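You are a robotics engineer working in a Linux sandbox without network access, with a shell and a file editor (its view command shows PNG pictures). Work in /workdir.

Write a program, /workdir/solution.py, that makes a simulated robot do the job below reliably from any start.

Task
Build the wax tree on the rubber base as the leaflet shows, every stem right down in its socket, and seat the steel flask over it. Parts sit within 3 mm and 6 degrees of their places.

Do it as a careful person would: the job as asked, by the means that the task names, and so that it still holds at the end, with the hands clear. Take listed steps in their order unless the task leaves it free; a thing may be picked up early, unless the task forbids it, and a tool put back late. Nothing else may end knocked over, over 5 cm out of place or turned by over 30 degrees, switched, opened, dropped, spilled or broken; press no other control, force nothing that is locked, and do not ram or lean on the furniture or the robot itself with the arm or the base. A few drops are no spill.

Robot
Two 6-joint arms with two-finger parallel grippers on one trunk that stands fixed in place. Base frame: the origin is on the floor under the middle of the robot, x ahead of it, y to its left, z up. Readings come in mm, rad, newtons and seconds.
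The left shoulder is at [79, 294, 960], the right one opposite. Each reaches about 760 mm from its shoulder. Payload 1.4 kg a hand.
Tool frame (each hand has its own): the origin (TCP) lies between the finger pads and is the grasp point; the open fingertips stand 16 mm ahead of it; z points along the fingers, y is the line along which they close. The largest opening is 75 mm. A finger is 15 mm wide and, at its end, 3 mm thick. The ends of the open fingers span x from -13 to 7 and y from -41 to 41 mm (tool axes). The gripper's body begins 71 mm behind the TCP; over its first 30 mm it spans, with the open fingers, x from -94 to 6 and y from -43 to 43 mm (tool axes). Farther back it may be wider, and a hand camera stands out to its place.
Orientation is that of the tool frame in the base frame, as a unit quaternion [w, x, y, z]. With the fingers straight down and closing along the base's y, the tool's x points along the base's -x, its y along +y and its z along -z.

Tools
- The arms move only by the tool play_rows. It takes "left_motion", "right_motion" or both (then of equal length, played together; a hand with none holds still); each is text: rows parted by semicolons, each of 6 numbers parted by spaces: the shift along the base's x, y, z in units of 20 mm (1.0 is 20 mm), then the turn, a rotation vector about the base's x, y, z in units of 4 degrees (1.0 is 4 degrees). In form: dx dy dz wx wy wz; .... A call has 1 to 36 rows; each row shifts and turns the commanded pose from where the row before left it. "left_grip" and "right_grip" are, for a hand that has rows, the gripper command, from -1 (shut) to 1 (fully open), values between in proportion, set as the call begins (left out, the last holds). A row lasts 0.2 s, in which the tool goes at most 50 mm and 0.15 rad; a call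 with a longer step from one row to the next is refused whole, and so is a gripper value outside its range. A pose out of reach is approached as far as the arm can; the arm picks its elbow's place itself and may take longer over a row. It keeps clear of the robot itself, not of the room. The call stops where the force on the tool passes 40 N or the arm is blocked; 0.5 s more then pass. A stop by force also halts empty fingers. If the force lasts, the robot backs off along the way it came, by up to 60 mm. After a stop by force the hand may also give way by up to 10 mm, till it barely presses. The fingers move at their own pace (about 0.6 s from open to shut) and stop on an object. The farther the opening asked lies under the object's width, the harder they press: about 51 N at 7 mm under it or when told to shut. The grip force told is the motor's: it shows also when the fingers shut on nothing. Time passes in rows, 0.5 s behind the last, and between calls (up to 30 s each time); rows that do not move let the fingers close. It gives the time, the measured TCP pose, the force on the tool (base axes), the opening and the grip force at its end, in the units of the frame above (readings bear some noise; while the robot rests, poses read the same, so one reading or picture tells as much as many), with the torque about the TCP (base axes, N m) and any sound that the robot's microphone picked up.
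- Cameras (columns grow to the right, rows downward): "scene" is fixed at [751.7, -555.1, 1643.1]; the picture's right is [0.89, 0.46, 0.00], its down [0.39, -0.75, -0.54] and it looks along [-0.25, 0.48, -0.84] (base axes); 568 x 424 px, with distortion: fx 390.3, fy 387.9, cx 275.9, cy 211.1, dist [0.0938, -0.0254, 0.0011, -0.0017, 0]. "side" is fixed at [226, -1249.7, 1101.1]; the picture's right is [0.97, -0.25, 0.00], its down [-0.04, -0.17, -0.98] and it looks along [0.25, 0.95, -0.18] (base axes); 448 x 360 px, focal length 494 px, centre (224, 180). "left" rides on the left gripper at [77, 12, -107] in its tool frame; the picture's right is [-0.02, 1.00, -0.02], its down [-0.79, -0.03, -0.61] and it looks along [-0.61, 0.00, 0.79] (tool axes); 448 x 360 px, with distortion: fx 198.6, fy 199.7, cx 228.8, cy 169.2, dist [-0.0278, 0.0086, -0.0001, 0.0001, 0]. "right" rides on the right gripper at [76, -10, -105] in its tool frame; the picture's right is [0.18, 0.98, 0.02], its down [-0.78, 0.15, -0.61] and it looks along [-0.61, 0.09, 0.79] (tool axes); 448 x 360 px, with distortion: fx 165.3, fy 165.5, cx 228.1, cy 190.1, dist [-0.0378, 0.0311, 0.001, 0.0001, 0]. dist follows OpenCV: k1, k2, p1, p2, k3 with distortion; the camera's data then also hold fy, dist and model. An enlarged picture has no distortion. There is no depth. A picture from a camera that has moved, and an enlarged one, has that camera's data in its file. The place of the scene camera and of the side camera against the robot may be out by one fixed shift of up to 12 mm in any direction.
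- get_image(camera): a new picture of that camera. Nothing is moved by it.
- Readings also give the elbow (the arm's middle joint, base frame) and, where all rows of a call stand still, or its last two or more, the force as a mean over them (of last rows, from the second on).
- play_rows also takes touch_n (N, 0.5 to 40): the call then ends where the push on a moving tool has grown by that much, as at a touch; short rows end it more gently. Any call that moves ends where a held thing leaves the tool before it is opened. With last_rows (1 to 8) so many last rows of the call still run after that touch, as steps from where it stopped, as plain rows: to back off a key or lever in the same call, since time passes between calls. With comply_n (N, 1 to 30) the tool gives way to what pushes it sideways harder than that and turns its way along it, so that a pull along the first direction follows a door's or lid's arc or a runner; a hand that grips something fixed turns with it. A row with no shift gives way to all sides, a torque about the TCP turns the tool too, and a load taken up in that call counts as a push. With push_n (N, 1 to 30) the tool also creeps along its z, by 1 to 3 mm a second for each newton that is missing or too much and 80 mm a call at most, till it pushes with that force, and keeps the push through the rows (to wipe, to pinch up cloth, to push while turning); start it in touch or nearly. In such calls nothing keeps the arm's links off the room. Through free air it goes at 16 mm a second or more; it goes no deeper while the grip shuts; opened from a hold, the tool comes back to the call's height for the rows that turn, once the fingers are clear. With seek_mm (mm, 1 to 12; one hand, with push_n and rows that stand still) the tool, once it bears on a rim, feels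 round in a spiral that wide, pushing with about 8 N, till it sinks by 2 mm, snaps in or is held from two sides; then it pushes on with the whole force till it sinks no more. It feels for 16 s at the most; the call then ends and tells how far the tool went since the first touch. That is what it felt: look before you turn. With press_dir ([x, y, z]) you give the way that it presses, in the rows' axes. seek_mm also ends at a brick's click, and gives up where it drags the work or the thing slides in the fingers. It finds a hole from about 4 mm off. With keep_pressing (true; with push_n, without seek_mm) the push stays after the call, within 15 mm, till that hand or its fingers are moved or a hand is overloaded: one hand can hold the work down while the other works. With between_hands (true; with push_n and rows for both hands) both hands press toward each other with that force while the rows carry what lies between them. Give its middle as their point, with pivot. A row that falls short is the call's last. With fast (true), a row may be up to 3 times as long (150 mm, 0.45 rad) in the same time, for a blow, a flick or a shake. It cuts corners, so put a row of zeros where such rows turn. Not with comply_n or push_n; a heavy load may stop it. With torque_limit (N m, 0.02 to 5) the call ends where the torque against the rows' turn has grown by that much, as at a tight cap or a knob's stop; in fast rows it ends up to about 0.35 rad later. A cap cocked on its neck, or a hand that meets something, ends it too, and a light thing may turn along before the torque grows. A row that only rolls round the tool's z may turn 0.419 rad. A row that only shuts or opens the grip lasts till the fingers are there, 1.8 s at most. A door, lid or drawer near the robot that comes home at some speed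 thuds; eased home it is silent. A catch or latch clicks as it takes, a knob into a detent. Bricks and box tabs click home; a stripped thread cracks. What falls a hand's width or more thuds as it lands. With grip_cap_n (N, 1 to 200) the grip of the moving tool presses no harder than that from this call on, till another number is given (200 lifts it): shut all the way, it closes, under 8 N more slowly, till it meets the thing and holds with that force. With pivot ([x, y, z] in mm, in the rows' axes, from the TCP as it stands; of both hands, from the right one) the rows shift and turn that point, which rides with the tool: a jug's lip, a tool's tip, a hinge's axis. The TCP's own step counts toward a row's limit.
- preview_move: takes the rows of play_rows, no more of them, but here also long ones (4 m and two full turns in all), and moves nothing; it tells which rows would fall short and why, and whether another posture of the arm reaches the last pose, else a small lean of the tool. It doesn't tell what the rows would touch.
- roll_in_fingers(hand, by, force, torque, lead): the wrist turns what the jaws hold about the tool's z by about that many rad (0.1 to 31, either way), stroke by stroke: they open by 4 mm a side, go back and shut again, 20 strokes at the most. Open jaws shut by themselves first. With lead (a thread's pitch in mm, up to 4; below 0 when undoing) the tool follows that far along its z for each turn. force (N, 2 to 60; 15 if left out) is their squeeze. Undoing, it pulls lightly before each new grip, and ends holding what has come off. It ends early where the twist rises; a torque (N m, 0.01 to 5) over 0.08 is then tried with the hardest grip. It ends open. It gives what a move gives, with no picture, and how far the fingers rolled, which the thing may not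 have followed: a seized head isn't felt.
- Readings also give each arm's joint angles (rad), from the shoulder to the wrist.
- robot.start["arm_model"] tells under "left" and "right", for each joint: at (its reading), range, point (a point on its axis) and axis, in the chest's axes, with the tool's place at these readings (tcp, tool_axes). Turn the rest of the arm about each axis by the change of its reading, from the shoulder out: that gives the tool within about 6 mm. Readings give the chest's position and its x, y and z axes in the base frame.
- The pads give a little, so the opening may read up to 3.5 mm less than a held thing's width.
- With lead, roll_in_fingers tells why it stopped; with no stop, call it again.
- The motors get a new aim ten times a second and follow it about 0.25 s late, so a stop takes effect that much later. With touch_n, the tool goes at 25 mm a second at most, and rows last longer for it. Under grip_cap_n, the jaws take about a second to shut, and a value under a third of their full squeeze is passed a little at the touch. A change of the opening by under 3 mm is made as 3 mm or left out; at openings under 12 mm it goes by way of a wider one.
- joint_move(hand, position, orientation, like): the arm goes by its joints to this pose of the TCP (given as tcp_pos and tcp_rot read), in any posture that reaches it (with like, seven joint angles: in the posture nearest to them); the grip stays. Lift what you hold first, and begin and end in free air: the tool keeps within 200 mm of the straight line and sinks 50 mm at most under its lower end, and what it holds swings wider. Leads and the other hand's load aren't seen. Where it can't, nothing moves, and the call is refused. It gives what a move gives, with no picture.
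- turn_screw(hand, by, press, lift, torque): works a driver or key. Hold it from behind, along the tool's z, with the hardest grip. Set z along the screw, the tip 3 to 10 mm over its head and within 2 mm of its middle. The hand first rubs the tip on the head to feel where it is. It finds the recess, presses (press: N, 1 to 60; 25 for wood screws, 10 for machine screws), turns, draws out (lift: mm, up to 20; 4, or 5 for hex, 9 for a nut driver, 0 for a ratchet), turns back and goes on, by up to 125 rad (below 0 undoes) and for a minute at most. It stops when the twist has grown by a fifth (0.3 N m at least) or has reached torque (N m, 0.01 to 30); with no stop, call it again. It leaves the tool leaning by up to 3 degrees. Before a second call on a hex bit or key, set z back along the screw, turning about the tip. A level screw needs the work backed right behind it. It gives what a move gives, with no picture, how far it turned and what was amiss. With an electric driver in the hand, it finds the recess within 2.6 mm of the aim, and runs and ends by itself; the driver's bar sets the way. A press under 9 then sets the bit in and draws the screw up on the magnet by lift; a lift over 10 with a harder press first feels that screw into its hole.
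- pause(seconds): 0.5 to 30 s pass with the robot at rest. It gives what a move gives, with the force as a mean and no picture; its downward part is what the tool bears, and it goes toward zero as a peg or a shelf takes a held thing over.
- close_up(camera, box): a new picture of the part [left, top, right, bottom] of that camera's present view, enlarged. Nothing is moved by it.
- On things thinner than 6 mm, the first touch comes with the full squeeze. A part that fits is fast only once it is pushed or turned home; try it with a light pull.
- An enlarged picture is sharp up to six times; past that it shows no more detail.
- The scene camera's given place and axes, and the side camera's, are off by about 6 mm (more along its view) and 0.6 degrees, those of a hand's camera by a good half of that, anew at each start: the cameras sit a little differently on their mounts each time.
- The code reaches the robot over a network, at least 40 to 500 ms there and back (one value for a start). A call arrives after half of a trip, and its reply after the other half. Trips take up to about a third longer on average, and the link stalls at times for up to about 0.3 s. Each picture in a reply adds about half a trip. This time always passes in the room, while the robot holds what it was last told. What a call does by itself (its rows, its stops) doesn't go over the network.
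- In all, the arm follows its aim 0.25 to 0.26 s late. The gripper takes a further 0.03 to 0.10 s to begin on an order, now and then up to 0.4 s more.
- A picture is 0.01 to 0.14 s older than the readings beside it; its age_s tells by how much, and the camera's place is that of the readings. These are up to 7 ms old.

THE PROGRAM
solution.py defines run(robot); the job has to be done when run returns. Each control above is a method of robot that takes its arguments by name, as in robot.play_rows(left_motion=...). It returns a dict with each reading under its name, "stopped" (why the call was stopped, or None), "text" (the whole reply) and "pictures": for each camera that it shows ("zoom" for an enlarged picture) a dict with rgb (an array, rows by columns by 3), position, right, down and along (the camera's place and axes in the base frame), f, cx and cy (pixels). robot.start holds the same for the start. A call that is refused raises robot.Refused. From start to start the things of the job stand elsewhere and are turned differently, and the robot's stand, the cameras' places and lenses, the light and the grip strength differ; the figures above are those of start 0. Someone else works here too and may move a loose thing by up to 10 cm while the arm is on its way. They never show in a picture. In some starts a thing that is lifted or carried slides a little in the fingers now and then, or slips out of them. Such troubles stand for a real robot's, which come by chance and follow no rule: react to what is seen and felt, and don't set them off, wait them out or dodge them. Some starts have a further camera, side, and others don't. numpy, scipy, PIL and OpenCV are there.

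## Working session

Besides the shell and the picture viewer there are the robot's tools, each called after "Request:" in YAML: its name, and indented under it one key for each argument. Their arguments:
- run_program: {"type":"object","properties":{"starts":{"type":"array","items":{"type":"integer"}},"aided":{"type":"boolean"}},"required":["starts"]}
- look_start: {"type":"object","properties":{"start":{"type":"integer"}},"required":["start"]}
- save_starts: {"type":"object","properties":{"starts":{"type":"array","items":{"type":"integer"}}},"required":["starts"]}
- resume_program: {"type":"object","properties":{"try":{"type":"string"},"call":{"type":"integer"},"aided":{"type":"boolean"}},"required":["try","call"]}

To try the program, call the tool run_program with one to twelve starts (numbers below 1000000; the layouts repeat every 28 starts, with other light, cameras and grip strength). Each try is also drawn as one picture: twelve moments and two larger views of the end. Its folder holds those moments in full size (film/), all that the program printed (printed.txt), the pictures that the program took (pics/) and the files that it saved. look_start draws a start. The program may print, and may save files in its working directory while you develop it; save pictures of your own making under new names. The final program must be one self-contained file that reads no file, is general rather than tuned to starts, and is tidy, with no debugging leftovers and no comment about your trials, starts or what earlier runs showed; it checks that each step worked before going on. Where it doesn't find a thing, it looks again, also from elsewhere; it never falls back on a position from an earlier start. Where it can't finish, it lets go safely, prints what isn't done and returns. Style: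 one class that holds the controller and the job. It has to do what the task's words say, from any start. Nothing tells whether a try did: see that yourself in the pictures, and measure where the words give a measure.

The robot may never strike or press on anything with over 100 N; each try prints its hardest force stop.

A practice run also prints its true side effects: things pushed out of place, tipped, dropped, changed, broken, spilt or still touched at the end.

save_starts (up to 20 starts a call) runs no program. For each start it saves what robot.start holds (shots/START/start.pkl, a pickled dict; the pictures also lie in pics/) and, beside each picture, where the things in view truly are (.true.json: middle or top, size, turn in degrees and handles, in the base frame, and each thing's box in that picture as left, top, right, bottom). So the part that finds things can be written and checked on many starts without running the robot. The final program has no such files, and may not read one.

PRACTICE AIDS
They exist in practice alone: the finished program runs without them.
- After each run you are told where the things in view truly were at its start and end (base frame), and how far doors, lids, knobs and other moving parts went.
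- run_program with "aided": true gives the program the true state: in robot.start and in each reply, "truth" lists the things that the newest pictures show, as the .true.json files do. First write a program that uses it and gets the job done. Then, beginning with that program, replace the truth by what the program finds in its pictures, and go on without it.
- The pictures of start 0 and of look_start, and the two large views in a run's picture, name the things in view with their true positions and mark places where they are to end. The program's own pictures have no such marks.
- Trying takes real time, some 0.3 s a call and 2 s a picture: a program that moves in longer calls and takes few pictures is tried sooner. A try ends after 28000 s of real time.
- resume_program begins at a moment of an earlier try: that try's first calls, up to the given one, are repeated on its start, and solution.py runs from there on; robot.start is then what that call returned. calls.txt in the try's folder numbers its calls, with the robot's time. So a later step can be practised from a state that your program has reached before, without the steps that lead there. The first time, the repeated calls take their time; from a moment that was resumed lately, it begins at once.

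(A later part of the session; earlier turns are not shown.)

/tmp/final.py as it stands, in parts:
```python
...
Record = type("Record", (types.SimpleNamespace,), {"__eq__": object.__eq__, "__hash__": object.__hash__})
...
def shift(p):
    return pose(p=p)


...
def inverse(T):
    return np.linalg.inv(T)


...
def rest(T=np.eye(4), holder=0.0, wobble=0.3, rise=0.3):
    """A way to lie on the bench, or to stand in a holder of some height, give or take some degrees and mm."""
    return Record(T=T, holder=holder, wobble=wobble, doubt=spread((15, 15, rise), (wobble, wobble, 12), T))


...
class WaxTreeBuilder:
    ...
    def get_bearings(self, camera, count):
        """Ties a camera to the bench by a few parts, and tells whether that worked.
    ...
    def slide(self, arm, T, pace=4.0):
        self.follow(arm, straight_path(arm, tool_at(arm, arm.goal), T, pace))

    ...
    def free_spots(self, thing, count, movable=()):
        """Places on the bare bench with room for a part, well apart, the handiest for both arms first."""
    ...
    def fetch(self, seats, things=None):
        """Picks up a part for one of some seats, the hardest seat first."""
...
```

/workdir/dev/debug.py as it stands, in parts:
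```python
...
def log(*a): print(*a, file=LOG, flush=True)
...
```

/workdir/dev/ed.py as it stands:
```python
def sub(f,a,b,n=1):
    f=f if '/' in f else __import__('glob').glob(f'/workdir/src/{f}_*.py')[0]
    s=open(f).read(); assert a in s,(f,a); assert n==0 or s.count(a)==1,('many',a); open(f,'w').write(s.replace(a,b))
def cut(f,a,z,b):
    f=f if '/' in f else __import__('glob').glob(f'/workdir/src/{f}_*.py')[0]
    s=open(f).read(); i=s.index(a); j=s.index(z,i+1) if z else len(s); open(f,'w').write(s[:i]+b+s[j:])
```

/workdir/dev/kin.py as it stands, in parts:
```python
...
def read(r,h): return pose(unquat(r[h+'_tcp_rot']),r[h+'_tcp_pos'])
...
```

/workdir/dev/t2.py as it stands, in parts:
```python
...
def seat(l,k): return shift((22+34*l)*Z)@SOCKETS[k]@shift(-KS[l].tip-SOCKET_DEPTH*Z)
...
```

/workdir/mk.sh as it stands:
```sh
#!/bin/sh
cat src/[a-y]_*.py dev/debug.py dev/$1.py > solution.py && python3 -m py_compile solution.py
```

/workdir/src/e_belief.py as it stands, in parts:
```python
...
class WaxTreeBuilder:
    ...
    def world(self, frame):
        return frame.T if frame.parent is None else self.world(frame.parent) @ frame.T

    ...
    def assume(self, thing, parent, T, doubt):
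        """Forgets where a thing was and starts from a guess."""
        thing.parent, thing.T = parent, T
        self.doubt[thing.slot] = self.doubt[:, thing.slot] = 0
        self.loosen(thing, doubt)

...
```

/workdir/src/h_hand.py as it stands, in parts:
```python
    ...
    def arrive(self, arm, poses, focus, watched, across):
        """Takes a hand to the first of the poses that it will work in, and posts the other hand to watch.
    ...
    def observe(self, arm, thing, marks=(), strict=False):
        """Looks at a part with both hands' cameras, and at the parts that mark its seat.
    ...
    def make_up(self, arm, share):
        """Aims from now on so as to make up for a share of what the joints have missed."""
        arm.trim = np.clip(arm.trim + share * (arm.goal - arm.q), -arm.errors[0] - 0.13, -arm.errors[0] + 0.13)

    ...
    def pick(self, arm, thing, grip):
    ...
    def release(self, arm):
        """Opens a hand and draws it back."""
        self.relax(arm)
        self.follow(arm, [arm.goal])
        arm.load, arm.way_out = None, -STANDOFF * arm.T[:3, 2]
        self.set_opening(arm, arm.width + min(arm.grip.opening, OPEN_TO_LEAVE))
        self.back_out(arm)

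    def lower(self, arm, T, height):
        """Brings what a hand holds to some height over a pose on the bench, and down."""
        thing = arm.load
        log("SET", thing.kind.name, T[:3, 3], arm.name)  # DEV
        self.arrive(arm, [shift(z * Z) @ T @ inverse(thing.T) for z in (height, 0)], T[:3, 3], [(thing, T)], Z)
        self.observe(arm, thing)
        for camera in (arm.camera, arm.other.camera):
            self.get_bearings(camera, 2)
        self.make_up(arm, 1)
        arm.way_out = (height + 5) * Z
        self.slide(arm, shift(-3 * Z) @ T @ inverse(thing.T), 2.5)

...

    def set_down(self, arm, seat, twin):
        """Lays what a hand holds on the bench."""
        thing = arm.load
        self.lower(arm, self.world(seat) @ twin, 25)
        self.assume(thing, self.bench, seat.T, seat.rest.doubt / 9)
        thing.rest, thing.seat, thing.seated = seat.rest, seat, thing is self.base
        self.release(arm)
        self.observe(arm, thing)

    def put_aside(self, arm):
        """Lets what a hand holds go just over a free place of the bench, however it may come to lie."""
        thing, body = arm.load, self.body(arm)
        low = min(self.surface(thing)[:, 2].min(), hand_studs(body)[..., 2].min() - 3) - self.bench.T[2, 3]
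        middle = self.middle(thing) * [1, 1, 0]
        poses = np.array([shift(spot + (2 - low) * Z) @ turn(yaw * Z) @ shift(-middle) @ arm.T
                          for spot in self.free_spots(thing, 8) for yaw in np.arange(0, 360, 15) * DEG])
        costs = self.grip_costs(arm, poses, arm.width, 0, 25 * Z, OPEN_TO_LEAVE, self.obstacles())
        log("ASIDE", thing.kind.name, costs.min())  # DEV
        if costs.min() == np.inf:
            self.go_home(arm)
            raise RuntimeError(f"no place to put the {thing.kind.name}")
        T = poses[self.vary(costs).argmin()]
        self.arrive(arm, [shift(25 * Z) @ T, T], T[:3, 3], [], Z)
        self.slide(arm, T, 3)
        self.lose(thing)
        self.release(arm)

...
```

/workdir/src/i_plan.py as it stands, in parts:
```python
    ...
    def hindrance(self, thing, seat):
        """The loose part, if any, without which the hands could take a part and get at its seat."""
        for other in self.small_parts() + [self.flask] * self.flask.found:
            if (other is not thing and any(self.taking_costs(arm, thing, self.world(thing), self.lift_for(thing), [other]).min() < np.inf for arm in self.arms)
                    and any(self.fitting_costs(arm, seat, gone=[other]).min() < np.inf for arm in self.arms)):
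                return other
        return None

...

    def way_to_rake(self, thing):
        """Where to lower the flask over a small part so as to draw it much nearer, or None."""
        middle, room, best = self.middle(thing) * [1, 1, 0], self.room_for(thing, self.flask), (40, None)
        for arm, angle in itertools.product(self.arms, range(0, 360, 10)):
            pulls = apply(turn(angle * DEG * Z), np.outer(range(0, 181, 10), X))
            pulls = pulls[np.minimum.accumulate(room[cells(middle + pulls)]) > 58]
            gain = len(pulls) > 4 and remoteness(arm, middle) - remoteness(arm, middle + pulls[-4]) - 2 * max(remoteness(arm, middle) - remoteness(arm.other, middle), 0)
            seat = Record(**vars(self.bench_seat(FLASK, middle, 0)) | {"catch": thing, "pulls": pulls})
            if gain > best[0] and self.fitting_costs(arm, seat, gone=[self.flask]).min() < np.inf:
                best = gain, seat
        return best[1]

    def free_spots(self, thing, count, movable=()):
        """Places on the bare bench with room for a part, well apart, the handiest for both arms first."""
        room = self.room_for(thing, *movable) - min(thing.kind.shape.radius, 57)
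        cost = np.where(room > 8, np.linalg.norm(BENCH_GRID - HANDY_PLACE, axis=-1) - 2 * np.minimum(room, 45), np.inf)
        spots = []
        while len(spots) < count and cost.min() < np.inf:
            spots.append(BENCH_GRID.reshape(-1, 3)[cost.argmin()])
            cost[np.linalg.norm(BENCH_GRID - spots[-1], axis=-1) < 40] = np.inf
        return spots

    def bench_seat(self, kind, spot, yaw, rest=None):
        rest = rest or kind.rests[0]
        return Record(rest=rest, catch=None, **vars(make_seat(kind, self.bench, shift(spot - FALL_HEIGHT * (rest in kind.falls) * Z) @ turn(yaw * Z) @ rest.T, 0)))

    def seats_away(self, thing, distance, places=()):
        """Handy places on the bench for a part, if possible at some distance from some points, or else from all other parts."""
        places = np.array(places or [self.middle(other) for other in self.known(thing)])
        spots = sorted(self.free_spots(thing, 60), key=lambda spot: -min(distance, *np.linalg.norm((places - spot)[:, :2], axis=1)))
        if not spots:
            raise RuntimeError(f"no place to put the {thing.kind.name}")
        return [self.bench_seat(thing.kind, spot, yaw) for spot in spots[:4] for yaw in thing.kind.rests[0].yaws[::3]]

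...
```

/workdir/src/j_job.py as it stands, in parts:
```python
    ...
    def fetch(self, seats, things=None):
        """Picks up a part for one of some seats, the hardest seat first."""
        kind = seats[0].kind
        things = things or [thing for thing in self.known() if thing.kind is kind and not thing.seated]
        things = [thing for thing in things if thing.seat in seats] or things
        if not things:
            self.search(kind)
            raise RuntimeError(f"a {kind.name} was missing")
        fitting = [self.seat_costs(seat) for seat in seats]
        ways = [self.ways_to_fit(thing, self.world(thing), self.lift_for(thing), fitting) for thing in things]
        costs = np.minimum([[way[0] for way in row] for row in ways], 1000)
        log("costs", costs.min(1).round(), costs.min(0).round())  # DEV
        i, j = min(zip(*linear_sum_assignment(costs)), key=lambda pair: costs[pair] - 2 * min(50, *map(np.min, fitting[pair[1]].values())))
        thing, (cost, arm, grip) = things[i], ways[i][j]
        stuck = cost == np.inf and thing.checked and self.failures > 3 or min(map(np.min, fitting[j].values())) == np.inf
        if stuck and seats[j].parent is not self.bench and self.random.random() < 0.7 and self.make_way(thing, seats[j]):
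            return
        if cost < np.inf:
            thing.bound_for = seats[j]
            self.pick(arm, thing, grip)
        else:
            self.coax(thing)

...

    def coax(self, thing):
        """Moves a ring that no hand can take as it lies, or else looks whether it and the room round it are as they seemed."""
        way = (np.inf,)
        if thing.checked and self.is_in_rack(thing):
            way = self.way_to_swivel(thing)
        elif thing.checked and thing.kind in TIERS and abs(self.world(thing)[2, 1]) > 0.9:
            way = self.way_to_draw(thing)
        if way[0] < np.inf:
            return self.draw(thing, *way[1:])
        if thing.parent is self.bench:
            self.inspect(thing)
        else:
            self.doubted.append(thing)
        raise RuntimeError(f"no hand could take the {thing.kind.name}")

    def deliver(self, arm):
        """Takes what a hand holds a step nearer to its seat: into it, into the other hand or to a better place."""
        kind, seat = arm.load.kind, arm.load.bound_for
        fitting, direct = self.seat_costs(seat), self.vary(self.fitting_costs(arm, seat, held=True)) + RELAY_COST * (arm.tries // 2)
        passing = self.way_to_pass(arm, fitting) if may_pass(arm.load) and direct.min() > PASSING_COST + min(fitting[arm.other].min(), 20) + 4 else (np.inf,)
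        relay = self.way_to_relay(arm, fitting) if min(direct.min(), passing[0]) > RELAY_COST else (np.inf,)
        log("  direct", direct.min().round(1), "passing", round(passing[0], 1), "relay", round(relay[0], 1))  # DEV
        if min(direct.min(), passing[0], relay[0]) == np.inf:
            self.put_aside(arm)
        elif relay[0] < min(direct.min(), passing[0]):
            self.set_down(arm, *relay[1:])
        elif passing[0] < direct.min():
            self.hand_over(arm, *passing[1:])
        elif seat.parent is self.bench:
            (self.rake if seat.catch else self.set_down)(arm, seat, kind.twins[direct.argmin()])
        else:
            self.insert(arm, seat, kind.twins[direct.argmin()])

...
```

```bash
cd /workdir && export OMP_NUM_THREADS=1 OPENBLAS_NUM_THREADS=1 && python3 - <<'E'
exec(open('/workdir/dev/ed.py').read())
cut('h','    def lower(self','    def put_aside(','''    def set_down(self, arm, seat, twin):
        """Lays what a hand holds on the bench."""
        thing, T = arm.load, self.world(seat) @ twin
        log("SET", thing.kind.name, T[:3, 3], arm.name)  # DEV
        self.arrive(arm, [shift(height * Z) @ T @ inverse(thing.T) for height in (25, 0)], T[:3, 3], [(thing, T)], Z)
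        self.observe(arm, thing)
        for camera in (arm.camera, arm.other.camera):
            self.get_bearings(camera, 2)
        self.make_up(arm, 1)
        arm.way_out = 30 * Z
        self.slide(arm, shift(-3 * Z) @ T @ inverse(thing.T), 2.5)
        self.assume(thing, self.bench, seat.T, seat.rest.doubt / 9)
        thing.rest, thing.seat, thing.seated = seat.rest, seat, thing is self.base
        self.release(arm)
        self.observe(arm, thing)

''')
cut('i','    def way_to_rake(','    def free_spots(','')
sub('i','Record(rest=rest, catch=None, ','Record(rest=rest, ')
sub('j','(self.rake if seat.catch else self.set_down)(arm','self.set_down(arm')
cut('j','        if stuck and seats[j].parent','    def coax(','''        hindrance = stuck and seats[j].parent is not self.bench and self.random.random() < 0.7 and self.hindrance(thing, seats[j])
        if hindrance:
            log("CLEAR", hindrance.kind.name)  # DEV
            self.fetch(self.seats_away(hindrance, 110 + hindrance.kind.shape.radius), [hindrance])
        elif cost < np.inf:
            thing.bound_for = seats[j]
            self.pick(arm, thing, grip)
        else:
            self.coax(thing)

''')
E
diff src/h_hand.py src_057/h_hand.py | head -40; python3 final.py /tmp/f.py; ./mk.sh x6; ./fz.sh 060 60; cat src/e_belief.py
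```

```text
90d89
<                 if hover * grip.width:  # a ring rocks under shut fingertips, so they are not checked again
93c92
<                 if not hover * grip.width or np.all(np.abs(miss - up * np.clip(up @ miss, -grip.press, 0)) < tolerance * [2, 1.6, 2 + grip.press * (0.25 + 0.1 * attempt), 2, 2, 2]):
---
>                 if not hover or np.all(np.abs(miss - up * np.clip(up @ miss, -grip.press, 0)) < tolerance * [2, 1.6, 2 + grip.press * (0.25 + 0.1 * attempt), 2, 2, 2]):
134c133
<         """Moves a ring with the fingertips, bearing down on it harder after each failure, and looks where it has got to."""
---
>         """Moves a ring with the fingertips, and looks where it has got to."""
138,142c137,138
<         start, force = tool_at(arm, arm.goal), -0.5 * bool(hook.hover) * np.clip(self.failures, 1, 5) * Z
<         for T in (start, shift(pull) @ start):
<             self.slide(arm, pressing(arm, T, apply(T, 16 * Z), force), 3)
<             log("  pressed", (arm.T[:3, 3] - T[:3, 3]).round(1), arm.force.round())  # DEV
<         self.relax(arm)
---
>         self.slide(arm, shift(pull) @ tool_at(arm, arm.goal), 3)
>         log("  drawn", (arm.T[:3, 3] - tool_at(arm, arm.goal)[:3, 3]).round(1), arm.force.round())  # DEV
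205c201
<         thing, T = arm.load, self.world(seat) @ twin
---
>         thing, T = arm.load, self.bench.T @ seat.T @ twin
unused globals ['run']
unused attrs set() unused methods {'__init__'}
self attrs undefined set()
2412 lines; over 120/130/140/160: 179 111 58 6
6 episodes
2 episodes
# ---------------------------------------------------------------- the robot at work

class WaxTreeBuilder:
    """Builds the wax tree. One Kalman filter holds where the cameras, the hands and all parts are."""

    def __init__(self, robot):
        self.robot, self.frames, self.doubt = robot, [], np.zeros((0, 0))
        self.random = np.random.default_rng(0)
        self.bench = self.add_frame(Record(), None, shift(BENCH_HEIGHT * Z), spread((0, 0, 30), (0.05, 0.05, 0)))
        self.arms = [self.add_arm(name) for name in ("left", "right")]
        self.arms[0].other, self.arms[1].other = self.arms[::-1]
        self.fixed_cameras = [self.add_camera(name, None, camera_pose(picture), spread(10, 0.6))
                              for name, picture in sorted(robot.start["pictures"].items()) if name in ("scene", "side")]
        self.things = [self.add_frame(Record(kind=kind, found=False, sure=False, checked=False, handled=False, seat=None, seated=False, refits=0),
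                                      self.bench, pose(), spread(0, 0)) for kind in PARTS]
        self.base, self.flask = self.things[:2]
        self.mistakes = []  # what looked like a part from one side only
        self.snags = []  # where the hands' cameras were when a step failed
        self.woodwork = []  # the holders, which may hide the base's edge also when they are empty
        self.bare = np.zeros(BENCH_GRID.shape[:2], int)  # how many pictures showed the bench there
        self.clutter = self.unseen = np.full(self.bare.shape, LEVELS[-1])  # how tall an unknown thing there might be
        self.doubted, self.surveyed, self.troubled, self.failures = [], False, False, 0
        self.take_readings(robot.start)

    # ------------------------------------------------------------ what is where

    def add_frame(self, frame, parent, T, doubt):
        frame.parent, frame.T, frame.motion = parent, T, np.eye(6)
        frame.slot = slice(len(self.doubt), len(self.doubt) + len(doubt))
        self.doubt = block_diag(self.doubt, doubt)
        self.frames.append(frame)
        return frame

    def add_camera(self, name, parent, T, doubt):
        return self.add_frame(Record(name=name, lens=lens_of(self.robot.start["pictures"][name])), parent, T, doubt)

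    def add_arm(self, name):
        """An arm's joints differ from their readings by a slowly changing offset and by their play."""
        arm = describe_arm(name, self.robot.start)
        arm.sent = tool_pose(self.robot.start, name)
        arm.read = arm.goal = joints(arm, arm.sent)
        arm.home = np.clip(arm.read, arm.ends[0] + 0.16, arm.ends[1] - 0.16)
        arm.errors, arm.trim, arm.lead, arm.friction = np.zeros((2, 6)), np.zeros(6), np.zeros(6), np.zeros(6)
        arm.load, arm.grip, arm.way_out, arm.tries = None, None, None, 0
        self.add_frame(arm, None, arm.sent, np.diag(np.r_[JOINT_OFFSET, JOINT_PLAY] ** 2))
        arm.camera = self.add_camera(name, arm, arm.mount, spread(3, 0.4))
        arm.lookouts = lookouts(arm, self.random)
        return arm

    def take_readings(self, reply):
        for arm in self.arms:
            read = joints(arm, tool_pose(reply, arm.name))
            moved = np.abs(read - arm.read)
            kept = np.r_[np.ones(6), np.full(6, np.exp(-moved.max() / 0.02))]
            arm.errors *= kept.reshape(2, 6)
            self.fade(arm, kept, np.diag(np.r_[JOINT_DRIFT ** 2 * moved.max(), JOINT_PLAY ** 2 * (1 - kept[6:] ** 2)]))
            arm.read, arm.width, arm.force = read, reply[f"{arm.name}_gripper_width"], np.array(reply[f"{arm.name}_ft_force"])
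            self.refresh(arm)

    def refresh(self, arm):
        arm.q, arm.limits = arm.read + arm.errors.sum(0), arm.ends + arm.errors[0]
        arm.limits[0, 2] = max(arm.limits[0, 2], arm.ends[0, 2])
        arm.T, arm.motion = tool_at(arm, arm.q), np.tile(tool_motion(arm, arm.q), 2)

    def world(self, frame):
        return frame.T if frame.parent is None else self.world(frame.parent) @ frame.T

    def sensitivity(self, frame):
        """How a frame is nudged by each entry of the filter's state."""
        J = np.zeros((6, len(self.doubt)))
        J[:, frame.slot] = frame.motion
        return J if frame.parent is None else J + adjoint(inverse(frame.T)) @ self.sensitivity(frame.parent)

    def relation(self, frame, to):
        T = inverse(self.world(to)) @ self.world(frame)
        return T, self.sensitivity(frame) - adjoint(inverse(T)) @ self.sensitivity(to)

    def loosen(self, frame, doubt):
        self.doubt[frame.slot, frame.slot] += doubt

    def attach(self, thing, parent):
        """From now on a thing moves with another frame."""
        thing.T, J = self.relation(thing, parent)
        thing.parent = parent
        self.doubt[thing.slot] = J @ self.doubt
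        self.doubt[:, thing.slot] = self.doubt @ J.T

    def relabel(self, thing, T):
        """Turns the frame of a thing that has nothing attached to it."""
        thing.T = thing.T @ T
        self.doubt[thing.slot] = adjoint(inverse(T)) @ self.doubt[thing.slot]
        self.doubt[:, thing.slot] = self.doubt[:, thing.slot] @ adjoint(inverse(T)).T

    def fade(self, frame, kept, doubt):
        """Keeps only a share of what is known of a frame's small errors, and makes up for that with fresh doubt."""
        self.doubt[frame.slot] *= kept[:, None]
        self.doubt[:, frame.slot] *= kept
        self.loosen(frame, doubt)

    def unsettle(self, thing, amount=1.0):
        """Allows for a thing, and all that carries it, having been moved by a touch."""
        if thing.parent is self.bench:
            loose = thing.rest.wobble >= 1
            self.loosen(thing, amount ** 2 * spread((0.8, 0.8, 0.1 * loose), (0.6 * loose, 0.6 * loose, 40 / thing.kind.shape.radius), thing.T))
        elif thing.parent in self.arms:
            lever = adjoint(inverse(thing.T) @ shift(8 * Z))
            self.loosen(thing, amount ** 2 * lever @ spread((0.4, 0.15, 0.4), (0.6, 1.5, 0.6)) @ lever.T)
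        elif thing.seated and thing.kind.play is not None:
            kept, place = np.exp(-amount ** 2 / 4), min(thing.seat.T @ thing.kind.twins, key=lambda T: gap(T, thing.T)[1])
            thing.T = nudge(place, kept * difference(place, thing.T))
            self.fade(thing, np.full(6, kept), (1 - kept ** 2) * thing.kind.play)
        else:
            lever = adjoint(shift(thing.kind.tip + 4 * Z))
            self.loosen(thing, amount ** 2 * lever @ spread((0.2, 0.2, 0.5), (1.5, 2.5, 1.2) if thing.kind in TIERS else 0.5) @ lever.T)
        if thing.parent in self.things:
            self.unsettle(thing.parent, amount)

    def assume(self, thing, parent, T, doubt):
        """Forgets where a thing was and starts from a guess."""
        thing.parent, thing.T = parent, T
        self.doubt[thing.slot] = self.doubt[:, thing.slot] = 0
        self.loosen(thing, doubt)

    def learn(self, J, noise, info, pull):
        """Takes a measured pose, in information form, into the filter. J is its sensitivity."""
        cross = self.doubt @ J.T
        gain = cross @ np.linalg.inv(np.eye(6) + info @ (J @ cross + noise))
        change = gain @ pull
        self.doubt -= gain @ info @ cross.T
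        self.doubt = (self.doubt + self.doubt.T) / 2
        for frame in self.frames:
            if hasattr(frame, "errors"):
                frame.errors += change[frame.slot].reshape(2, 6)
                self.refresh(frame)
            else:
                frame.T = nudge(frame.T, change[frame.slot])

    def belief(self):
        return self.doubt.copy(), [frame.T for frame in self.frames], [arm.errors.copy() for arm in self.arms], [thing.sure for thing in self.things]

    def return_to(self, belief):
        self.doubt = belief[0].copy()
        for frames, key, values in zip((self.frames, self.arms, self.things), ("T", "errors", "sure"), belief[1:]):
            for frame, value in zip(frames, values):
                setattr(frame, key, copy.copy(value))
        for arm in self.arms:
            self.refresh(arm)

    def lose(self, thing):
        if thing.found and not thing.sure:
            self.mistakes.append(Record(kind=thing.kind, witness=thing.witness, place=self.middle(thing)))
        thing.found = thing.sure = thing.checked = thing.seated = False
        thing.seat = None
        for arm in self.arms:
            arm.load = None if arm.load is thing else arm.load

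    def surface(self, thing):
        return apply(self.world(thing), thing.kind.studs)

    def middle(self, thing):
        return apply(self.world(thing), thing.kind.shape.middle)

    def carried_by(self, frame):
        """The parts that sit on a frame, and those that sit on them."""
        return [part for thing in self.known() if thing.parent is frame for part in [thing] + self.carried_by(thing)]

    def is_in_rack(self, thing):
        return thing.parent is self.bench and thing.rest.holder == RACK_HEIGHT

    def known(self, *but):
        return [thing for thing in self.things if thing.found and thing not in but]
```

```bash
cd /workdir && rm -rf src_064 && cp -r src src_064 && ./mk.sh x6 && df -h . | tail -1 && du -sh runs
```

```text
/dev/vda        252G   11G   71G  13% /
8.3G	runs
```

Request:
run_program:
  starts: [25,47,126,127,128,132,133,134,135,139,140]

```text
start 25: the program ran to its end; ended at 2616 s after 1279 calls; force stops 0; side effects: none; picture: runs/064_start25/film.png
truly, at the start (base frame, mm): rubber sprue base middle [592.0, -81.0, 759.0], turned 15.0 degrees; square wax sprue middle [716.0, -130.0, 817.0], turned 168.0 degrees; wax sprue hub middle [735.0, -22.0, 765.0], turned -13.0 degrees; signet ring pattern middle [288.0, 209.0, 752.0], turned 135.0 degrees; signet ring pattern middle [605.0, 97.0, 752.0], turned 4.0 degrees; signet ring pattern middle [620.0, 318.0, 752.0], turned -18.0 degrees; signet ring pattern middle [655.0, 63.0, 752.0], turned -71.0 degrees; wax sprue hub middle [454.0, 31.0, 765.0], turned 43.0 degrees; wide band pattern middle [527.0, 225.0, 773.0], turned 158.0 degrees; wide band pattern middle [489.0, 190.0, 773.0], turned -158.0 degrees; wide band pattern middle [519.0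, 157.0, 773.0], turned -179.0 degrees; wide band pattern middle [587.0, 160.0, 773.0], turned 124.0 degrees; wax sprue hub middle [554.0, -170.0, 765.0], turned 156.0 degrees; solitaire pattern middle [497.0, 257.0, 774.0], turned -100.0 degrees; solitaire pattern middle [557.0, 193.0, 774.0], turned 148.0 degrees; solitaire pattern middle [459.0, 222.0, 774.0], turned -59.0 degrees
truly, at the end (base frame, mm): rubber sprue base middle [375.0, 70.0, 759.0], turned 47.0 degrees; square wax sprue middle [375.0, 70.0, 815.0], turned -133.0 degrees; wax sprue hub middle [376.0, 70.0, 855.0], turned -43.0 degrees; signet ring pattern middle [392.0, 55.0, 792.0], turned -43.0 degrees; signet ring pattern middle [359.0, 86.0, 792.0], turned -42.0 degrees; signet ring pattern middle [360.0, 53.0, 792.0], turned 47.0 degrees; signet ring pattern middle [391.0, 87.0, 792.0], turned -133.0 degrees; wax sprue hub middle [376.0, 70.0, 821.0], turned 47.0 degrees; wide band pattern middle [361.0, 54.0, 825.0], turned 48.0 degrees; wide band pattern middle [359.0, 85.0, 825.0], turned 137.0 degrees; wide band pattern middle [390.0, 86.0, 825.0], turned -133.0 degrees; wide band pattern middle [392.0, 55.0, 825.0], turned 137.0 degrees; wax sprue hub middle [375.0, 70.0, 787.0], turned -133.0 degrees; solitaire pattern middle [360.0, 85.0, 859.0], turned -43.0 degrees; solitaire pattern middle [392.0, 55.0, 859.0], turned 137.0 degrees; solitaire pattern middle [361.0, 54.0, 859.0], turned -133.0 degrees
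Not done (no hand could take the flask). Not in place: flask.
KeyError: 'gave up'
seated 16 calls 1279 time 3484 wait 3019 peak 273 MB

start 47: the program ran to its end; ended at 2843 s after 1374 calls; force stops 0; side effects: none; picture: runs/064_start47/film.png
truly, at the start (base frame, mm): rubber sprue base middle [511.0, 6.0, 761.0], turned 19.0 degrees; square wax sprue middle [710.0, -184.0, 818.0], turned -158.0 degrees; wax sprue hub middle [477.0, -124.0, 767.0], turned -7.0 degrees; signet ring pattern middle [750.0, 68.0, 753.0], turned 58.0 degrees; signet ring pattern middle [669.0, 76.0, 753.0], turned 146.0 degrees; signet ring pattern middle [695.0, 231.0, 753.0], turned 125.0 degrees; signet ring pattern middle [365.0, -133.0, 753.0], turned -100.0 degrees; wax sprue hub middle [467.0, -325.0, 767.0], turned 57.0 degrees; wide band pattern middle [549.0, 262.0, 774.0], turned -67.0 degrees; wide band pattern middle [568.0, 161.0, 774.0], turned 69.0 degrees; wide band pattern middle [520.0, 179.0, 774.0], turned 34.0 degrees; wide band pattern middle [583.0, 203.0, 774.0], turned -157.0 degrees; wax sprue hub middle [630.0, -235.0, 767.0], turned 92.0 degrees; solitaire pattern middle [598.0, 244.0, 775.0], turned 25.0 degrees; solitaire pattern middle [553.0, 120.0, 775.0], turned 142.0 degrees; solitaire pattern middle [504.0, 138.0, 775.0], turned 18.0 degrees
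truly, at the end (base frame, mm): rubber sprue base middle [402.0, 44.0, 761.0], turned -31.0 degrees; square wax sprue middle [402.0, 44.0, 816.0], turned -122.0 degrees; wax sprue hub middle [402.0, 44.0, 822.0], turned 59.0 degrees; signet ring pattern middle [383.0, 55.0, 793.0], turned -31.0 degrees; signet ring pattern middle [390.0, 24.0, 793.0], turned 59.0 degrees; signet ring pattern middle [421.0, 32.0, 793.0], turned -31.0 degrees; signet ring pattern middle [414.0, 63.0, 793.0], turned -121.0 degrees; wax sprue hub middle [402.0, 44.0, 856.0], turned 148.0 degrees; wide band pattern middle [383.0, 55.0, 826.0], turned -31.0 degrees; wide band pattern middle [421.0, 32.0, 826.0], turned -31.0 degrees; wide band pattern middle [413.0, 62.0, 826.0], turned 59.0 degrees; wide band pattern middle [391.0, 25.0, 826.0], turned 59.0 degrees; wax sprue hub middle [402.0, 44.0, 789.0], turned 149.0 degrees; solitaire pattern middle [390.0, 25.0, 860.0], turned -122.0 degrees; solitaire pattern middle [421.0, 32.0, 860.0], turned 148.0 degrees; solitaire pattern middle [414.0, 63.0, 860.0], turned 58.0 degrees
The tree is built and the flask is seated.
seated 17 calls 1374 time 3603 wait 3155 peak 297 MB

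start 126: the program ran to its end; ended at 1876 s after 1127 calls; force stops 0; side effects: none; picture: runs/064_start126/film.png
truly, at the start (base frame, mm): rubber sprue base middle [418.0, 10.0, 755.0], turned -54.0 degrees; square wax sprue middle [561.0, -162.0, 813.0], turned 125.0 degrees; wax sprue hub middle [261.0, -162.0, 761.0], turned -144.0 degrees; signet ring pattern middle [259.0, 140.0, 748.0], turned 47.0 degrees; signet ring pattern middle [584.0, 129.0, 748.0], turned 165.0 degrees; signet ring pattern middle [255.0, 71.0, 748.0], turned 24.0 degrees; signet ring pattern middle [564.0, 345.0, 748.0], turned 70.0 degrees; wax sprue hub middle [507.0, -110.0, 761.0], turned 178.0 degrees; wide band pattern middle [502.0, 252.0, 769.0], turned -84.0 degrees; wide band pattern middle [502.0, 208.0, 769.0], turned 168.0 degrees; wide band pattern middle [503.0, 164.0, 769.0], turned -157.0 degrees; wide band pattern middle [451.0, 163.0, 769.0], turned -31.0 degrees; wax sprue hub middle [437.0, -154.0, 761.0], turned -101.0 degrees; solitaire pattern middle [501.0, 296.0, 770.0], turned 36.0 degrees; solitaire pattern middle [449.0, 295.0, 770.0], turned 76.0 degrees; solitaire pattern middle [450.0, 251.0, 770.0], turned -70.0 degrees
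truly, at the end (base frame, mm): rubber sprue base middle [347.0, -18.0, 755.0], turned -43.0 degrees; square wax sprue middle [347.0, -18.0, 811.0], turned -134.0 degrees; wax sprue hub middle [346.0, -18.0, 851.0], turned -44.0 degrees; signet ring pattern middle [363.0, -34.0, 788.0], turned -43.0 degrees; signet ring pattern middle [331.0, -34.0, 788.0], turned 47.0 degrees; signet ring pattern middle [363.0, -1.0, 788.0], turned -133.0 degrees; signet ring pattern middle [331.0, -2.0, 788.0], turned 137.0 degrees; wax sprue hub middle [347.0, -18.0, 817.0], turned -133.0 degrees; wide band pattern middle [331.0, -3.0, 821.0], turned -43.0 degrees; wide band pattern middle [363.0, -33.0, 821.0], turned 137.0 degrees; wide band pattern middle [332.0, -34.0, 821.0], turned 47.0 degrees; wide band pattern middle [362.0, -2.0, 821.0], turned 46.0 degrees; wax sprue hub middle [347.0, -18.0, 783.0], turned -133.0 degrees; solitaire pattern middle [362.0, -2.0, 855.0], turned 46.0 degrees; solitaire pattern middle [331.0, -3.0, 855.0], turned 136.0 degrees; solitaire pattern middle [331.0, -34.0, 855.0], turned -134.0 degrees
The tree is built and the flask is seated.
seated 17 calls 1127 time 2624 wait 2292 peak 294 MB

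start 127: the program ran to its end; ended at 2155 s after 1251 calls; force stops 0; side effects: none; picture: runs/064_start127/film.png
truly, at the start (base frame, mm): rubber sprue base middle [514.0, -202.0, 757.0], turned -107.0 degrees; square wax sprue middle [372.0, -321.0, 814.0], turned -75.0 degrees; wax sprue hub middle [247.0, -97.0, 763.0], turned -18.0 degrees; signet ring pattern middle [243.0, -9.0, 750.0], turned 153.0 degrees; signet ring pattern middle [405.0, -135.0, 750.0], turned 95.0 degrees; signet ring pattern middle [579.0, 158.0, 750.0], turned 172.0 degrees; signet ring pattern middle [336.0, 100.0, 750.0], turned 161.0 degrees; wax sprue hub middle [333.0, -152.0, 763.0], turned -49.0 degrees; wide band pattern middle [478.0, 128.0, 771.0], turned -6.0 degrees; wide band pattern middle [511.0, -10.0, 771.0], turned -127.0 degrees; wide band pattern middle [523.0, 77.0, 771.0], turned 130.0 degrees; wide band pattern middle [459.0, -3.0, 771.0], turned 62.0 degrees; wax sprue hub middle [450.0, -311.0, 763.0], turned -48.0 degrees; solitaire pattern middle [530.0, 121.0, 771.0], turned -168.0 degrees; solitaire pattern middle [466.0, 41.0, 771.0], turned -15.0 degrees; solitaire pattern middle [517.0, 34.0, 771.0], turned 97.0 degrees
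truly, at the end (base frame, mm): rubber sprue base middle [332.0, -75.0, 757.0], turned -134.0 degrees; square wax sprue middle [332.0, -75.0, 812.0], turned -44.0 degrees; wax sprue hub middle [332.0, -75.0, 819.0], turned 46.0 degrees; signet ring pattern middle [349.0, -59.0, 790.0], turned 35.0 degrees; signet ring pattern middle [349.0, -91.0, 790.0], turned -44.0 degrees; signet ring pattern middle [316.0, -59.0, 790.0], turned 136.0 degrees; wax sprue hub middle [332.0, -75.0, 853.0], turned -44.0 degrees; wide band pattern middle [317.0, -61.0, 823.0], turned -69.0 degrees; wide band pattern middle [348.0, -90.0, 823.0], turned 136.0 degrees; wide band pattern middle [348.0, -60.0, 823.0], turned -134.0 degrees; wide band pattern middle [317.0, -91.0, 823.0], turned 46.0 degrees; wax sprue hub middle [332.0, -75.0, 785.0], turned -44.0 degrees; solitaire pattern middle [348.0, -59.0, 857.0], turned -134.0 degrees; solitaire pattern middle [348.0, -91.0, 857.0], turned -44.0 degrees; solitaire pattern middle [317.0, -91.0, 857.0], turned -134.0 degrees; solitaire pattern middle [316.0, -60.0, 857.0], turned 134.0 degrees
The tree is built and the flask is seated.
seated 17 calls 1251 time 3350 wait 2924 peak 279 MB

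start 128: the program ran to its end; ended at 1701 s after 1028 calls; force stops 0; side effects: none; picture: runs/064_start128/film.png
truly, at the start (base frame, mm): rubber sprue base middle [471.0, 42.0, 746.0], turned 23.0 degrees; square wax sprue middle [570.0, -167.0, 804.0], turned 103.0 degrees; wax sprue hub middle [554.0, -69.0, 752.0], turned -113.0 degrees; signet ring pattern middle [664.0, 279.0, 739.0], turned -61.0 degrees; signet ring pattern middle [418.0, 377.0, 739.0], turned 91.0 degrees; signet ring pattern middle [355.0, 271.0, 739.0], turned -42.0 degrees; signet ring pattern middle [381.0, 169.0, 739.0], turned -75.0 degrees; wax sprue hub middle [312.0, 59.0, 752.0], turned 99.0 degrees; wide band pattern middle [593.0, 262.0, 760.0], turned -81.0 degrees; wide band pattern middle [528.0, 241.0, 760.0], turned -165.0 degrees; wide band pattern middle [543.0, 140.0, 760.0], turned -98.0 degrees; wide band pattern middle [560.0, 181.0, 760.0], turned -55.0 degrees; wax sprue hub middle [466.0, -133.0, 752.0], turned 107.0 degrees; solitaire pattern middle [495.0, 159.0, 761.0], turned -137.0 degrees; solitaire pattern middle [512.0, 200.0, 761.0], turned -175.0 degrees; solitaire pattern middle [545.0, 282.0, 761.0], turned -38.0 degrees
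truly, at the end (base frame, mm): rubber sprue base middle [384.0, 1.0, 746.0], turned 43.0 degrees; square wax sprue middle [384.0, 1.0, 802.0], turned 133.0 degrees; wax sprue hub middle [384.0, 0.0, 774.0], turned -137.0 degrees; signet ring pattern middle [401.0, 16.0, 779.0], turned -137.0 degrees; signet ring pattern middle [367.0, -15.0, 779.0], turned 43.0 degrees; signet ring pattern middle [369.0, 17.0, 779.0], turned 133.0 degrees; signet ring pattern middle [400.0, -16.0, 779.0], turned -47.0 degrees; wax sprue hub middle [384.0, 1.0, 842.0], turned 133.0 degrees; wide band pattern middle [369.0, 17.0, 812.0], turned 133.0 degrees; wide band pattern middle [400.0, 15.0, 812.0], turned -137.0 degrees; wide band pattern middle [368.0, -14.0, 812.0], turned -137.0 degrees; wide band pattern middle [399.0, -16.0, 812.0], turned -47.0 degrees; wax sprue hub middle [384.0, 0.0, 808.0], turned 133.0 degrees; solitaire pattern middle [369.0, 17.0, 846.0], turned 134.0 degrees; solitaire pattern middle [368.0, -15.0, 846.0], turned 43.0 degrees; solitaire pattern middle [399.0, -15.0, 846.0], turned -46.0 degrees
The tree is built and the flask is seated.
seated 17 calls 1028 time 2459 wait 2068 peak 282 MB

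start 132: the program ran to its end; ended at 2023 s after 1034 calls; force stops 0; side effects: none; picture: runs/064_start132/film.png
truly, at the start (base frame, mm): rubber sprue base middle [406.0, 52.0, 756.0], turned 137.0 degrees; square wax sprue middle [597.0, -95.0, 814.0], turned -81.0 degrees; wax sprue hub middle [441.0, -133.0, 762.0], turned -78.0 degrees; signet ring pattern middle [248.0, 332.0, 749.0], turned -115.0 degrees; signet ring pattern middle [314.0, -67.0, 749.0], turned 92.0 degrees; signet ring pattern middle [586.0, 186.0, 749.0], turned -49.0 degrees; signet ring pattern middle [519.0, -123.0, 749.0], turned 104.0 degrees; wax sprue hub middle [461.0, -51.0, 762.0], turned -49.0 degrees; wide band pattern middle [380.0, 276.0, 770.0], turned -1.0 degrees; wide band pattern middle [431.0, 284.0, 770.0], turned 145.0 degrees; wide band pattern middle [425.0, 328.0, 770.0], turned 16.0 degrees; wide band pattern middle [393.0, 189.0, 770.0], turned 164.0 degrees; wax sprue hub middle [370.0, -170.0, 762.0], turned -174.0 degrees; solitaire pattern middle [386.0, 233.0, 771.0], turned 79.0 degrees; solitaire pattern middle [373.0, 320.0, 771.0], turned -92.0 degrees; solitaire pattern middle [438.0, 240.0, 771.0], turned -1.0 degrees
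truly, at the end (base frame, mm): rubber sprue base middle [402.0, 48.0, 756.0], turned 136.0 degrees; square wax sprue middle [403.0, 48.0, 812.0], turned -44.0 degrees; wax sprue hub middle [403.0, 48.0, 852.0], turned -44.0 degrees; signet ring pattern middle [387.0, 32.0, 789.0], turned 46.0 degrees; signet ring pattern middle [419.0, 33.0, 789.0], turned 136.0 degrees; signet ring pattern middle [386.0, 64.0, 789.0], turned 136.0 degrees; signet ring pattern middle [419.0, 64.0, 789.0], turned 46.0 degrees; wax sprue hub middle [403.0, 48.0, 818.0], turned -44.0 degrees; wide band pattern middle [388.0, 33.0, 822.0], turned -134.0 degrees; wide band pattern middle [387.0, 63.0, 822.0], turned 136.0 degrees; wide band pattern middle [418.0, 64.0, 822.0], turned -134.0 degrees; wide band pattern middle [419.0, 33.0, 822.0], turned 136.0 degrees; wax sprue hub middle [403.0, 48.0, 784.0], turned -134.0 degrees; solitaire pattern middle [388.0, 32.0, 856.0], turned -134.0 degrees; solitaire pattern middle [419.0, 33.0, 856.0], turned 136.0 degrees; solitaire pattern middle [419.0, 64.0, 856.0], turned 46.0 degrees
The tree is built and the flask is seated.
seated 17 calls 1034 time 2840 wait 2508 peak 272 MB

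start 133: the program ran to its end; ended at 2491 s after 1281 calls; force stops 0; side effects: none; picture: runs/064_start133/film.png
truly, at the start (base frame, mm): rubber sprue base middle [473.0, 59.0, 754.0], turned -34.0 degrees; square wax sprue middle [476.0, -87.0, 811.0], turned -115.0 degrees; wax sprue hub middle [478.0, 256.0, 760.0], turned 155.0 degrees; signet ring pattern middle [425.0, 201.0, 746.0], turned -84.0 degrees; signet ring pattern middle [515.0, 478.0, 746.0], turned 11.0 degrees; signet ring pattern middle [269.0, 104.0, 746.0], turned 148.0 degrees; signet ring pattern middle [479.0, 307.0, 746.0], turned 100.0 degrees; wax sprue hub middle [302.0, -194.0, 760.0], turned 109.0 degrees; wide band pattern middle [308.0, 361.0, 768.0], turned -177.0 degrees; wide band pattern middle [372.0, 337.0, 768.0], turned 104.0 degrees; wide band pattern middle [357.0, 379.0, 768.0], turned -85.0 degrees; wide band pattern middle [338.0, 278.0, 768.0], turned 155.0 degrees; wax sprue hub middle [351.0, -116.0, 760.0], turned -131.0 degrees; solitaire pattern middle [354.0, 237.0, 768.0], turned -9.0 degrees; solitaire pattern middle [323.0, 319.0, 768.0], turned -126.0 degrees; solitaire pattern middle [387.0, 296.0, 768.0], turned 6.0 degrees
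truly, at the end (base frame, mm): rubber sprue base middle [350.0, 39.0, 754.0], turned -45.0 degrees; square wax sprue middle [350.0, 40.0, 809.0], turned 45.0 degrees; wax sprue hub middle [350.0, 40.0, 850.0], turned 45.0 degrees; signet ring pattern middle [366.0, 24.0, 787.0], turned -45.0 degrees; signet ring pattern middle [366.0, 56.0, 787.0], turned 45.0 degrees; signet ring pattern middle [334.0, 24.0, 787.0], turned 45.0 degrees; signet ring pattern middle [334.0, 56.0, 787.0], turned 135.0 degrees; wax sprue hub middle [350.0, 40.0, 816.0], turned 135.0 degrees; wide band pattern middle [335.0, 55.0, 819.0], turned 135.0 degrees; wide band pattern middle [365.0, 24.0, 819.0], turned -45.0 degrees; wide band pattern middle [366.0, 55.0, 819.0], turned -135.0 degrees; wide band pattern middle [335.0, 24.0, 819.0], turned 45.0 degrees; wax sprue hub middle [350.0, 40.0, 782.0], turned -45.0 degrees; solitaire pattern middle [334.0, 24.0, 854.0], turned -135.0 degrees; solitaire pattern middle [334.0, 56.0, 854.0], turned 135.0 degrees; solitaire pattern middle [366.0, 56.0, 854.0], turned 45.0 degrees
The tree is built and the flask is seated.
seated 17 calls 1281 time 3356 wait 2950 peak 270 MB

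start 134: the program ran to its end; ended at 2454 s after 1275 calls; force stops 0; side effects: none; picture: runs/064_start134/film.png
truly, at the start (base frame, mm): rubber sprue base middle [537.0, 75.0, 754.0], turned -84.0 degrees; square wax sprue middle [596.0, -150.0, 812.0], turned 101.0 degrees; wax sprue hub middle [456.0, -279.0, 760.0], turned -75.0 degrees; signet ring pattern middle [397.0, -81.0, 747.0], turned 43.0 degrees; signet ring pattern middle [442.0, 28.0, 747.0], turned -52.0 degrees; signet ring pattern middle [358.0, 368.0, 747.0], turned -27.0 degrees; signet ring pattern middle [377.0, 81.0, 747.0], turned 10.0 degrees; wax sprue hub middle [489.0, -126.0, 760.0], turned 82.0 degrees; wide band pattern middle [499.0, 313.0, 768.0], turned 128.0 degrees; wide band pattern middle [506.0, 270.0, 768.0], turned 14.0 degrees; wide band pattern middle [573.0, 192.0, 768.0], turned -129.0 degrees; wide band pattern middle [522.0, 183.0, 768.0], turned 91.0 degrees; wax sprue hub middle [430.0, -164.0, 760.0], turned -41.0 degrees; solitaire pattern middle [550.0, 322.0, 769.0], turned 114.0 degrees; solitaire pattern middle [557.0, 279.0, 769.0], turned -44.0 degrees; solitaire pattern middle [565.0, 235.0, 769.0], turned -108.0 degrees
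truly, at the end (base frame, mm): rubber sprue base middle [363.0, 63.0, 754.0], turned -126.0 degrees; square wax sprue middle [363.0, 63.0, 810.0], turned 144.0 degrees; wax sprue hub middle [363.0, 63.0, 850.0], turned -36.0 degrees; signet ring pattern middle [376.0, 82.0, 787.0], turned -126.0 degrees; signet ring pattern middle [349.0, 45.0, 787.0], turned 54.0 degrees; signet ring pattern middle [381.0, 50.0, 787.0], turned -36.0 degrees; signet ring pattern middle [344.0, 77.0, 787.0], turned 144.0 degrees; wax sprue hub middle [363.0, 63.0, 782.0], turned 144.0 degrees; wide band pattern middle [345.0, 76.0, 820.0], turned -36.0 degrees; wax sprue hub middle [363.0, 63.0, 816.0], turned 54.0 degrees; solitaire pattern middle [376.0, 81.0, 854.0], turned -126.0 degrees; solitaire pattern middle [345.0, 77.0, 854.0], turned -36.0 degrees; solitaire pattern middle [381.0, 50.0, 854.0], turned -36.0 degrees; steel casting flask middle [363.0, 64.0, 824.0], turned -27.0 degrees; black plug middle [296.0, 529.0, 749.0], turned 91.0 degrees; blue plug middle [286.0, 438.0, 749.0], turned -45.0 degrees
The tree is built and the flask is seated.
seated 17 calls 1275 time 3503 wait 2991 peak 295 MB

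start 135: the program ran to its end; ended at 2400 s after 1231 calls; force stops 0; side effects: none; picture: runs/064_start135/film.png
truly, at the start (base frame, mm): rubber sprue base middle [426.0, -1.0, 749.0], turned 150.0 degrees; square wax sprue middle [467.0, -95.0, 806.0], turned 3.0 degrees; wax sprue hub middle [433.0, -342.0, 755.0], turned -168.0 degrees; signet ring pattern middle [294.0, 45.0, 741.0], turned 13.0 degrees; signet ring pattern middle [600.0, 168.0, 741.0], turned 15.0 degrees; signet ring pattern middle [589.0, 101.0, 741.0], turned 75.0 degrees; signet ring pattern middle [407.0, 419.0, 741.0], turned 47.0 degrees; wax sprue hub middle [407.0, -198.0, 755.0], turned 60.0 degrees; wide band pattern middle [486.0, 343.0, 762.0], turned -112.0 degrees; wide band pattern middle [539.0, 212.0, 762.0], turned -31.0 degrees; wide band pattern middle [487.0, 255.0, 762.0], turned -129.0 degrees; wide band pattern middle [487.0, 211.0, 762.0], turned 38.0 degrees; wax sprue hub middle [559.0, -2.0, 755.0], turned -142.0 degrees; solitaire pattern middle [538.0, 344.0, 763.0], turned 41.0 degrees; solitaire pattern middle [538.0, 300.0, 763.0], turned -99.0 degrees; solitaire pattern middle [539.0, 256.0, 763.0], turned -110.0 degrees
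truly, at the end (base frame, mm): rubber sprue base middle [368.0, 47.0, 749.0], turned -46.0 degrees; square wax sprue middle [368.0, 47.0, 804.0], turned 44.0 degrees; wax sprue hub middle [368.0, 46.0, 844.0], turned -46.0 degrees; signet ring pattern middle [385.0, 63.0, 781.0], turned -136.0 degrees; signet ring pattern middle [352.0, 31.0, 781.0], turned 44.0 degrees; signet ring pattern middle [353.0, 63.0, 781.0], turned -46.0 degrees; signet ring pattern middle [384.0, 31.0, 781.0], turned -46.0 degrees; wax sprue hub middle [368.0, 47.0, 810.0], turned 44.0 degrees; wide band pattern middle [353.0, 62.0, 814.0], turned 134.0 degrees; wide band pattern middle [384.0, 31.0, 814.0], turned -46.0 degrees; wide band pattern middle [353.0, 31.0, 814.0], turned 44.0 degrees; wide band pattern middle [384.0, 62.0, 814.0], turned 44.0 degrees; wax sprue hub middle [368.0, 47.0, 777.0], turned -136.0 degrees; solitaire pattern middle [383.0, 30.0, 849.0], turned -46.0 degrees; solitaire pattern middle [353.0, 62.0, 849.0], turned -46.0 degrees; solitaire pattern middle [384.0, 62.0, 848.0], turned -136.0 degrees
The tree is built and the flask is seated.
seated 17 calls 1231 time 3429 wait 2958 peak 275 MB

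start 139: the program ran to its end; ended at 2853 s after 1725 calls; force stops 0; side effects: none; picture: runs/064_start139/film.png
truly, at the start (base frame, mm): rubber sprue base middle [472.0, -73.0, 756.0], turned -81.0 degrees; square wax sprue middle [526.0, -273.0, 813.0], turned 75.0 degrees; wax sprue hub middle [366.0, -151.0, 762.0], turned -56.0 degrees; signet ring pattern middle [346.0, 201.0, 748.0], turned 47.0 degrees; signet ring pattern middle [622.0, 238.0, 748.0], turned -1.0 degrees; signet ring pattern middle [481.0, 247.0, 748.0], turned -156.0 degrees; signet ring pattern middle [351.0, -60.0, 748.0], turned -154.0 degrees; wax sprue hub middle [368.0, -361.0, 762.0], turned 39.0 degrees; wide band pattern middle [505.0, 178.0, 769.0], turned 134.0 degrees; wide band pattern middle [477.0, 79.0, 769.0], turned 152.0 degrees; wide band pattern middle [539.0, 50.0, 769.0], turned 124.0 degrees; wide band pattern middle [527.0, 93.0, 769.0], turned -43.0 degrees; wax sprue hub middle [473.0, -165.0, 762.0], turned 10.0 degrees; solitaire pattern middle [455.0, 164.0, 770.0], turned 76.0 degrees; solitaire pattern middle [516.0, 135.0, 770.0], turned -13.0 degrees; solitaire pattern middle [488.0, 37.0, 770.0], turned 21.0 degrees
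truly, at the end (base frame, mm): rubber sprue base middle [351.0, 47.0, 756.0], turned -45.0 degrees; square wax sprue middle [351.0, 47.0, 811.0], turned 136.0 degrees; wax sprue hub middle [351.0, 47.0, 818.0], turned -44.0 degrees; signet ring pattern middle [368.0, 31.0, 788.0], turned -44.0 degrees; signet ring pattern middle [335.0, 63.0, 788.0], turned 136.0 degrees; signet ring pattern middle [336.0, 30.0, 788.0], turned 46.0 degrees; signet ring pattern middle [376.0, 63.0, 754.0], turned -6.0 degrees; wax sprue hub middle [351.0, 47.0, 852.0], turned 46.0 degrees; wide band pattern middle [336.0, 62.0, 821.0], turned 136.0 degrees; wide band pattern middle [336.0, 31.0, 821.0], turned 46.0 degrees; wide band pattern middle [367.0, 32.0, 821.0], turned 136.0 degrees; wide band pattern middle [367.0, 62.0, 821.0], turned 46.0 degrees; wax sprue hub middle [351.0, 47.0, 784.0], turned 46.0 degrees; solitaire pattern middle [335.0, 62.0, 856.0], turned 136.0 degrees; solitaire pattern middle [367.0, 31.0, 856.0], turned -44.0 degrees; solitaire pattern middle [367.0, 62.0, 856.0], turned -134.0 degrees
The tree is built and the flask is seated.
seated 17 calls 1725 time 5467 wait 4843 peak 294 MB

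start 140: the program ran to its end; ended at 2815 s after 1380 calls; force stops 0; side effects: none; picture: runs/064_start140/film.png
truly, at the start (base frame, mm): rubber sprue base middle [566.0, -9.0, 761.0], turned -106.0 degrees; square wax sprue middle [650.0, -102.0, 818.0], turned 93.0 degrees; wax sprue hub middle [639.0, -187.0, 767.0], turned 113.0 degrees; signet ring pattern middle [357.0, 353.0, 753.0], turned 129.0 degrees; signet ring pattern middle [525.0, 401.0, 755.0], turned 3.0 degrees; signet ring pattern middle [441.0, 70.0, 753.0], turned 76.0 degrees; signet ring pattern middle [449.0, -52.0, 753.0], turned -8.0 degrees; wax sprue hub middle [449.0, -167.0, 767.0], turned -5.0 degrees; wide band pattern middle [405.0, 257.0, 775.0], turned -68.0 degrees; wide band pattern middle [417.0, 214.0, 775.0], turned 44.0 degrees; wide band pattern middle [429.0, 172.0, 775.0], turned 176.0 degrees; wide band pattern middle [441.0, 130.0, 775.0], turned -156.0 degrees; wax sprue hub middle [565.0, -363.0, 767.0], turned 121.0 degrees; solitaire pattern middle [455.0, 271.0, 775.0], turned 48.0 degrees; solitaire pattern middle [467.0, 228.0, 775.0], turned 117.0 degrees; solitaire pattern middle [479.0, 186.0, 775.0], turned -77.0 degrees
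truly, at the end (base frame, mm): rubber sprue base middle [408.0, -23.0, 761.0], turned -141.0 degrees; square wax sprue middle [407.0, -23.0, 816.0], turned 129.0 degrees; wax sprue hub middle [408.0, -23.0, 789.0], turned 129.0 degrees; signet ring pattern middle [390.0, -37.0, 794.0], turned 39.0 degrees; signet ring pattern middle [425.0, -8.0, 794.0], turned -141.0 degrees; signet ring pattern middle [422.0, -40.0, 794.0], turned 129.0 degrees; signet ring pattern middle [393.0, -5.0, 794.0], turned 129.0 degrees; wax sprue hub middle [408.0, -23.0, 823.0], turned -51.0 degrees; wide band pattern middle [394.0, -6.0, 826.0], turned -51.0 degrees; wide band pattern middle [424.0, -9.0, 826.0], turned 39.0 degrees; wide band pattern middle [421.0, -40.0, 826.0], turned 129.0 degrees; wide band pattern middle [391.0, -37.0, 826.0], turned 39.0 degrees; wax sprue hub middle [407.0, -23.0, 857.0], turned 131.0 degrees; solitaire pattern middle [392.0, -6.0, 861.0], turned -49.0 degrees; solitaire pattern middle [424.0, -8.0, 861.0], turned 41.0 degrees; solitaire pattern middle [422.0, -39.0, 861.0], turned -49.0 degrees
The tree is built and the flask is seated.
seated 17 calls 1380 time 3672 wait 3318 peak 303 MB
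```

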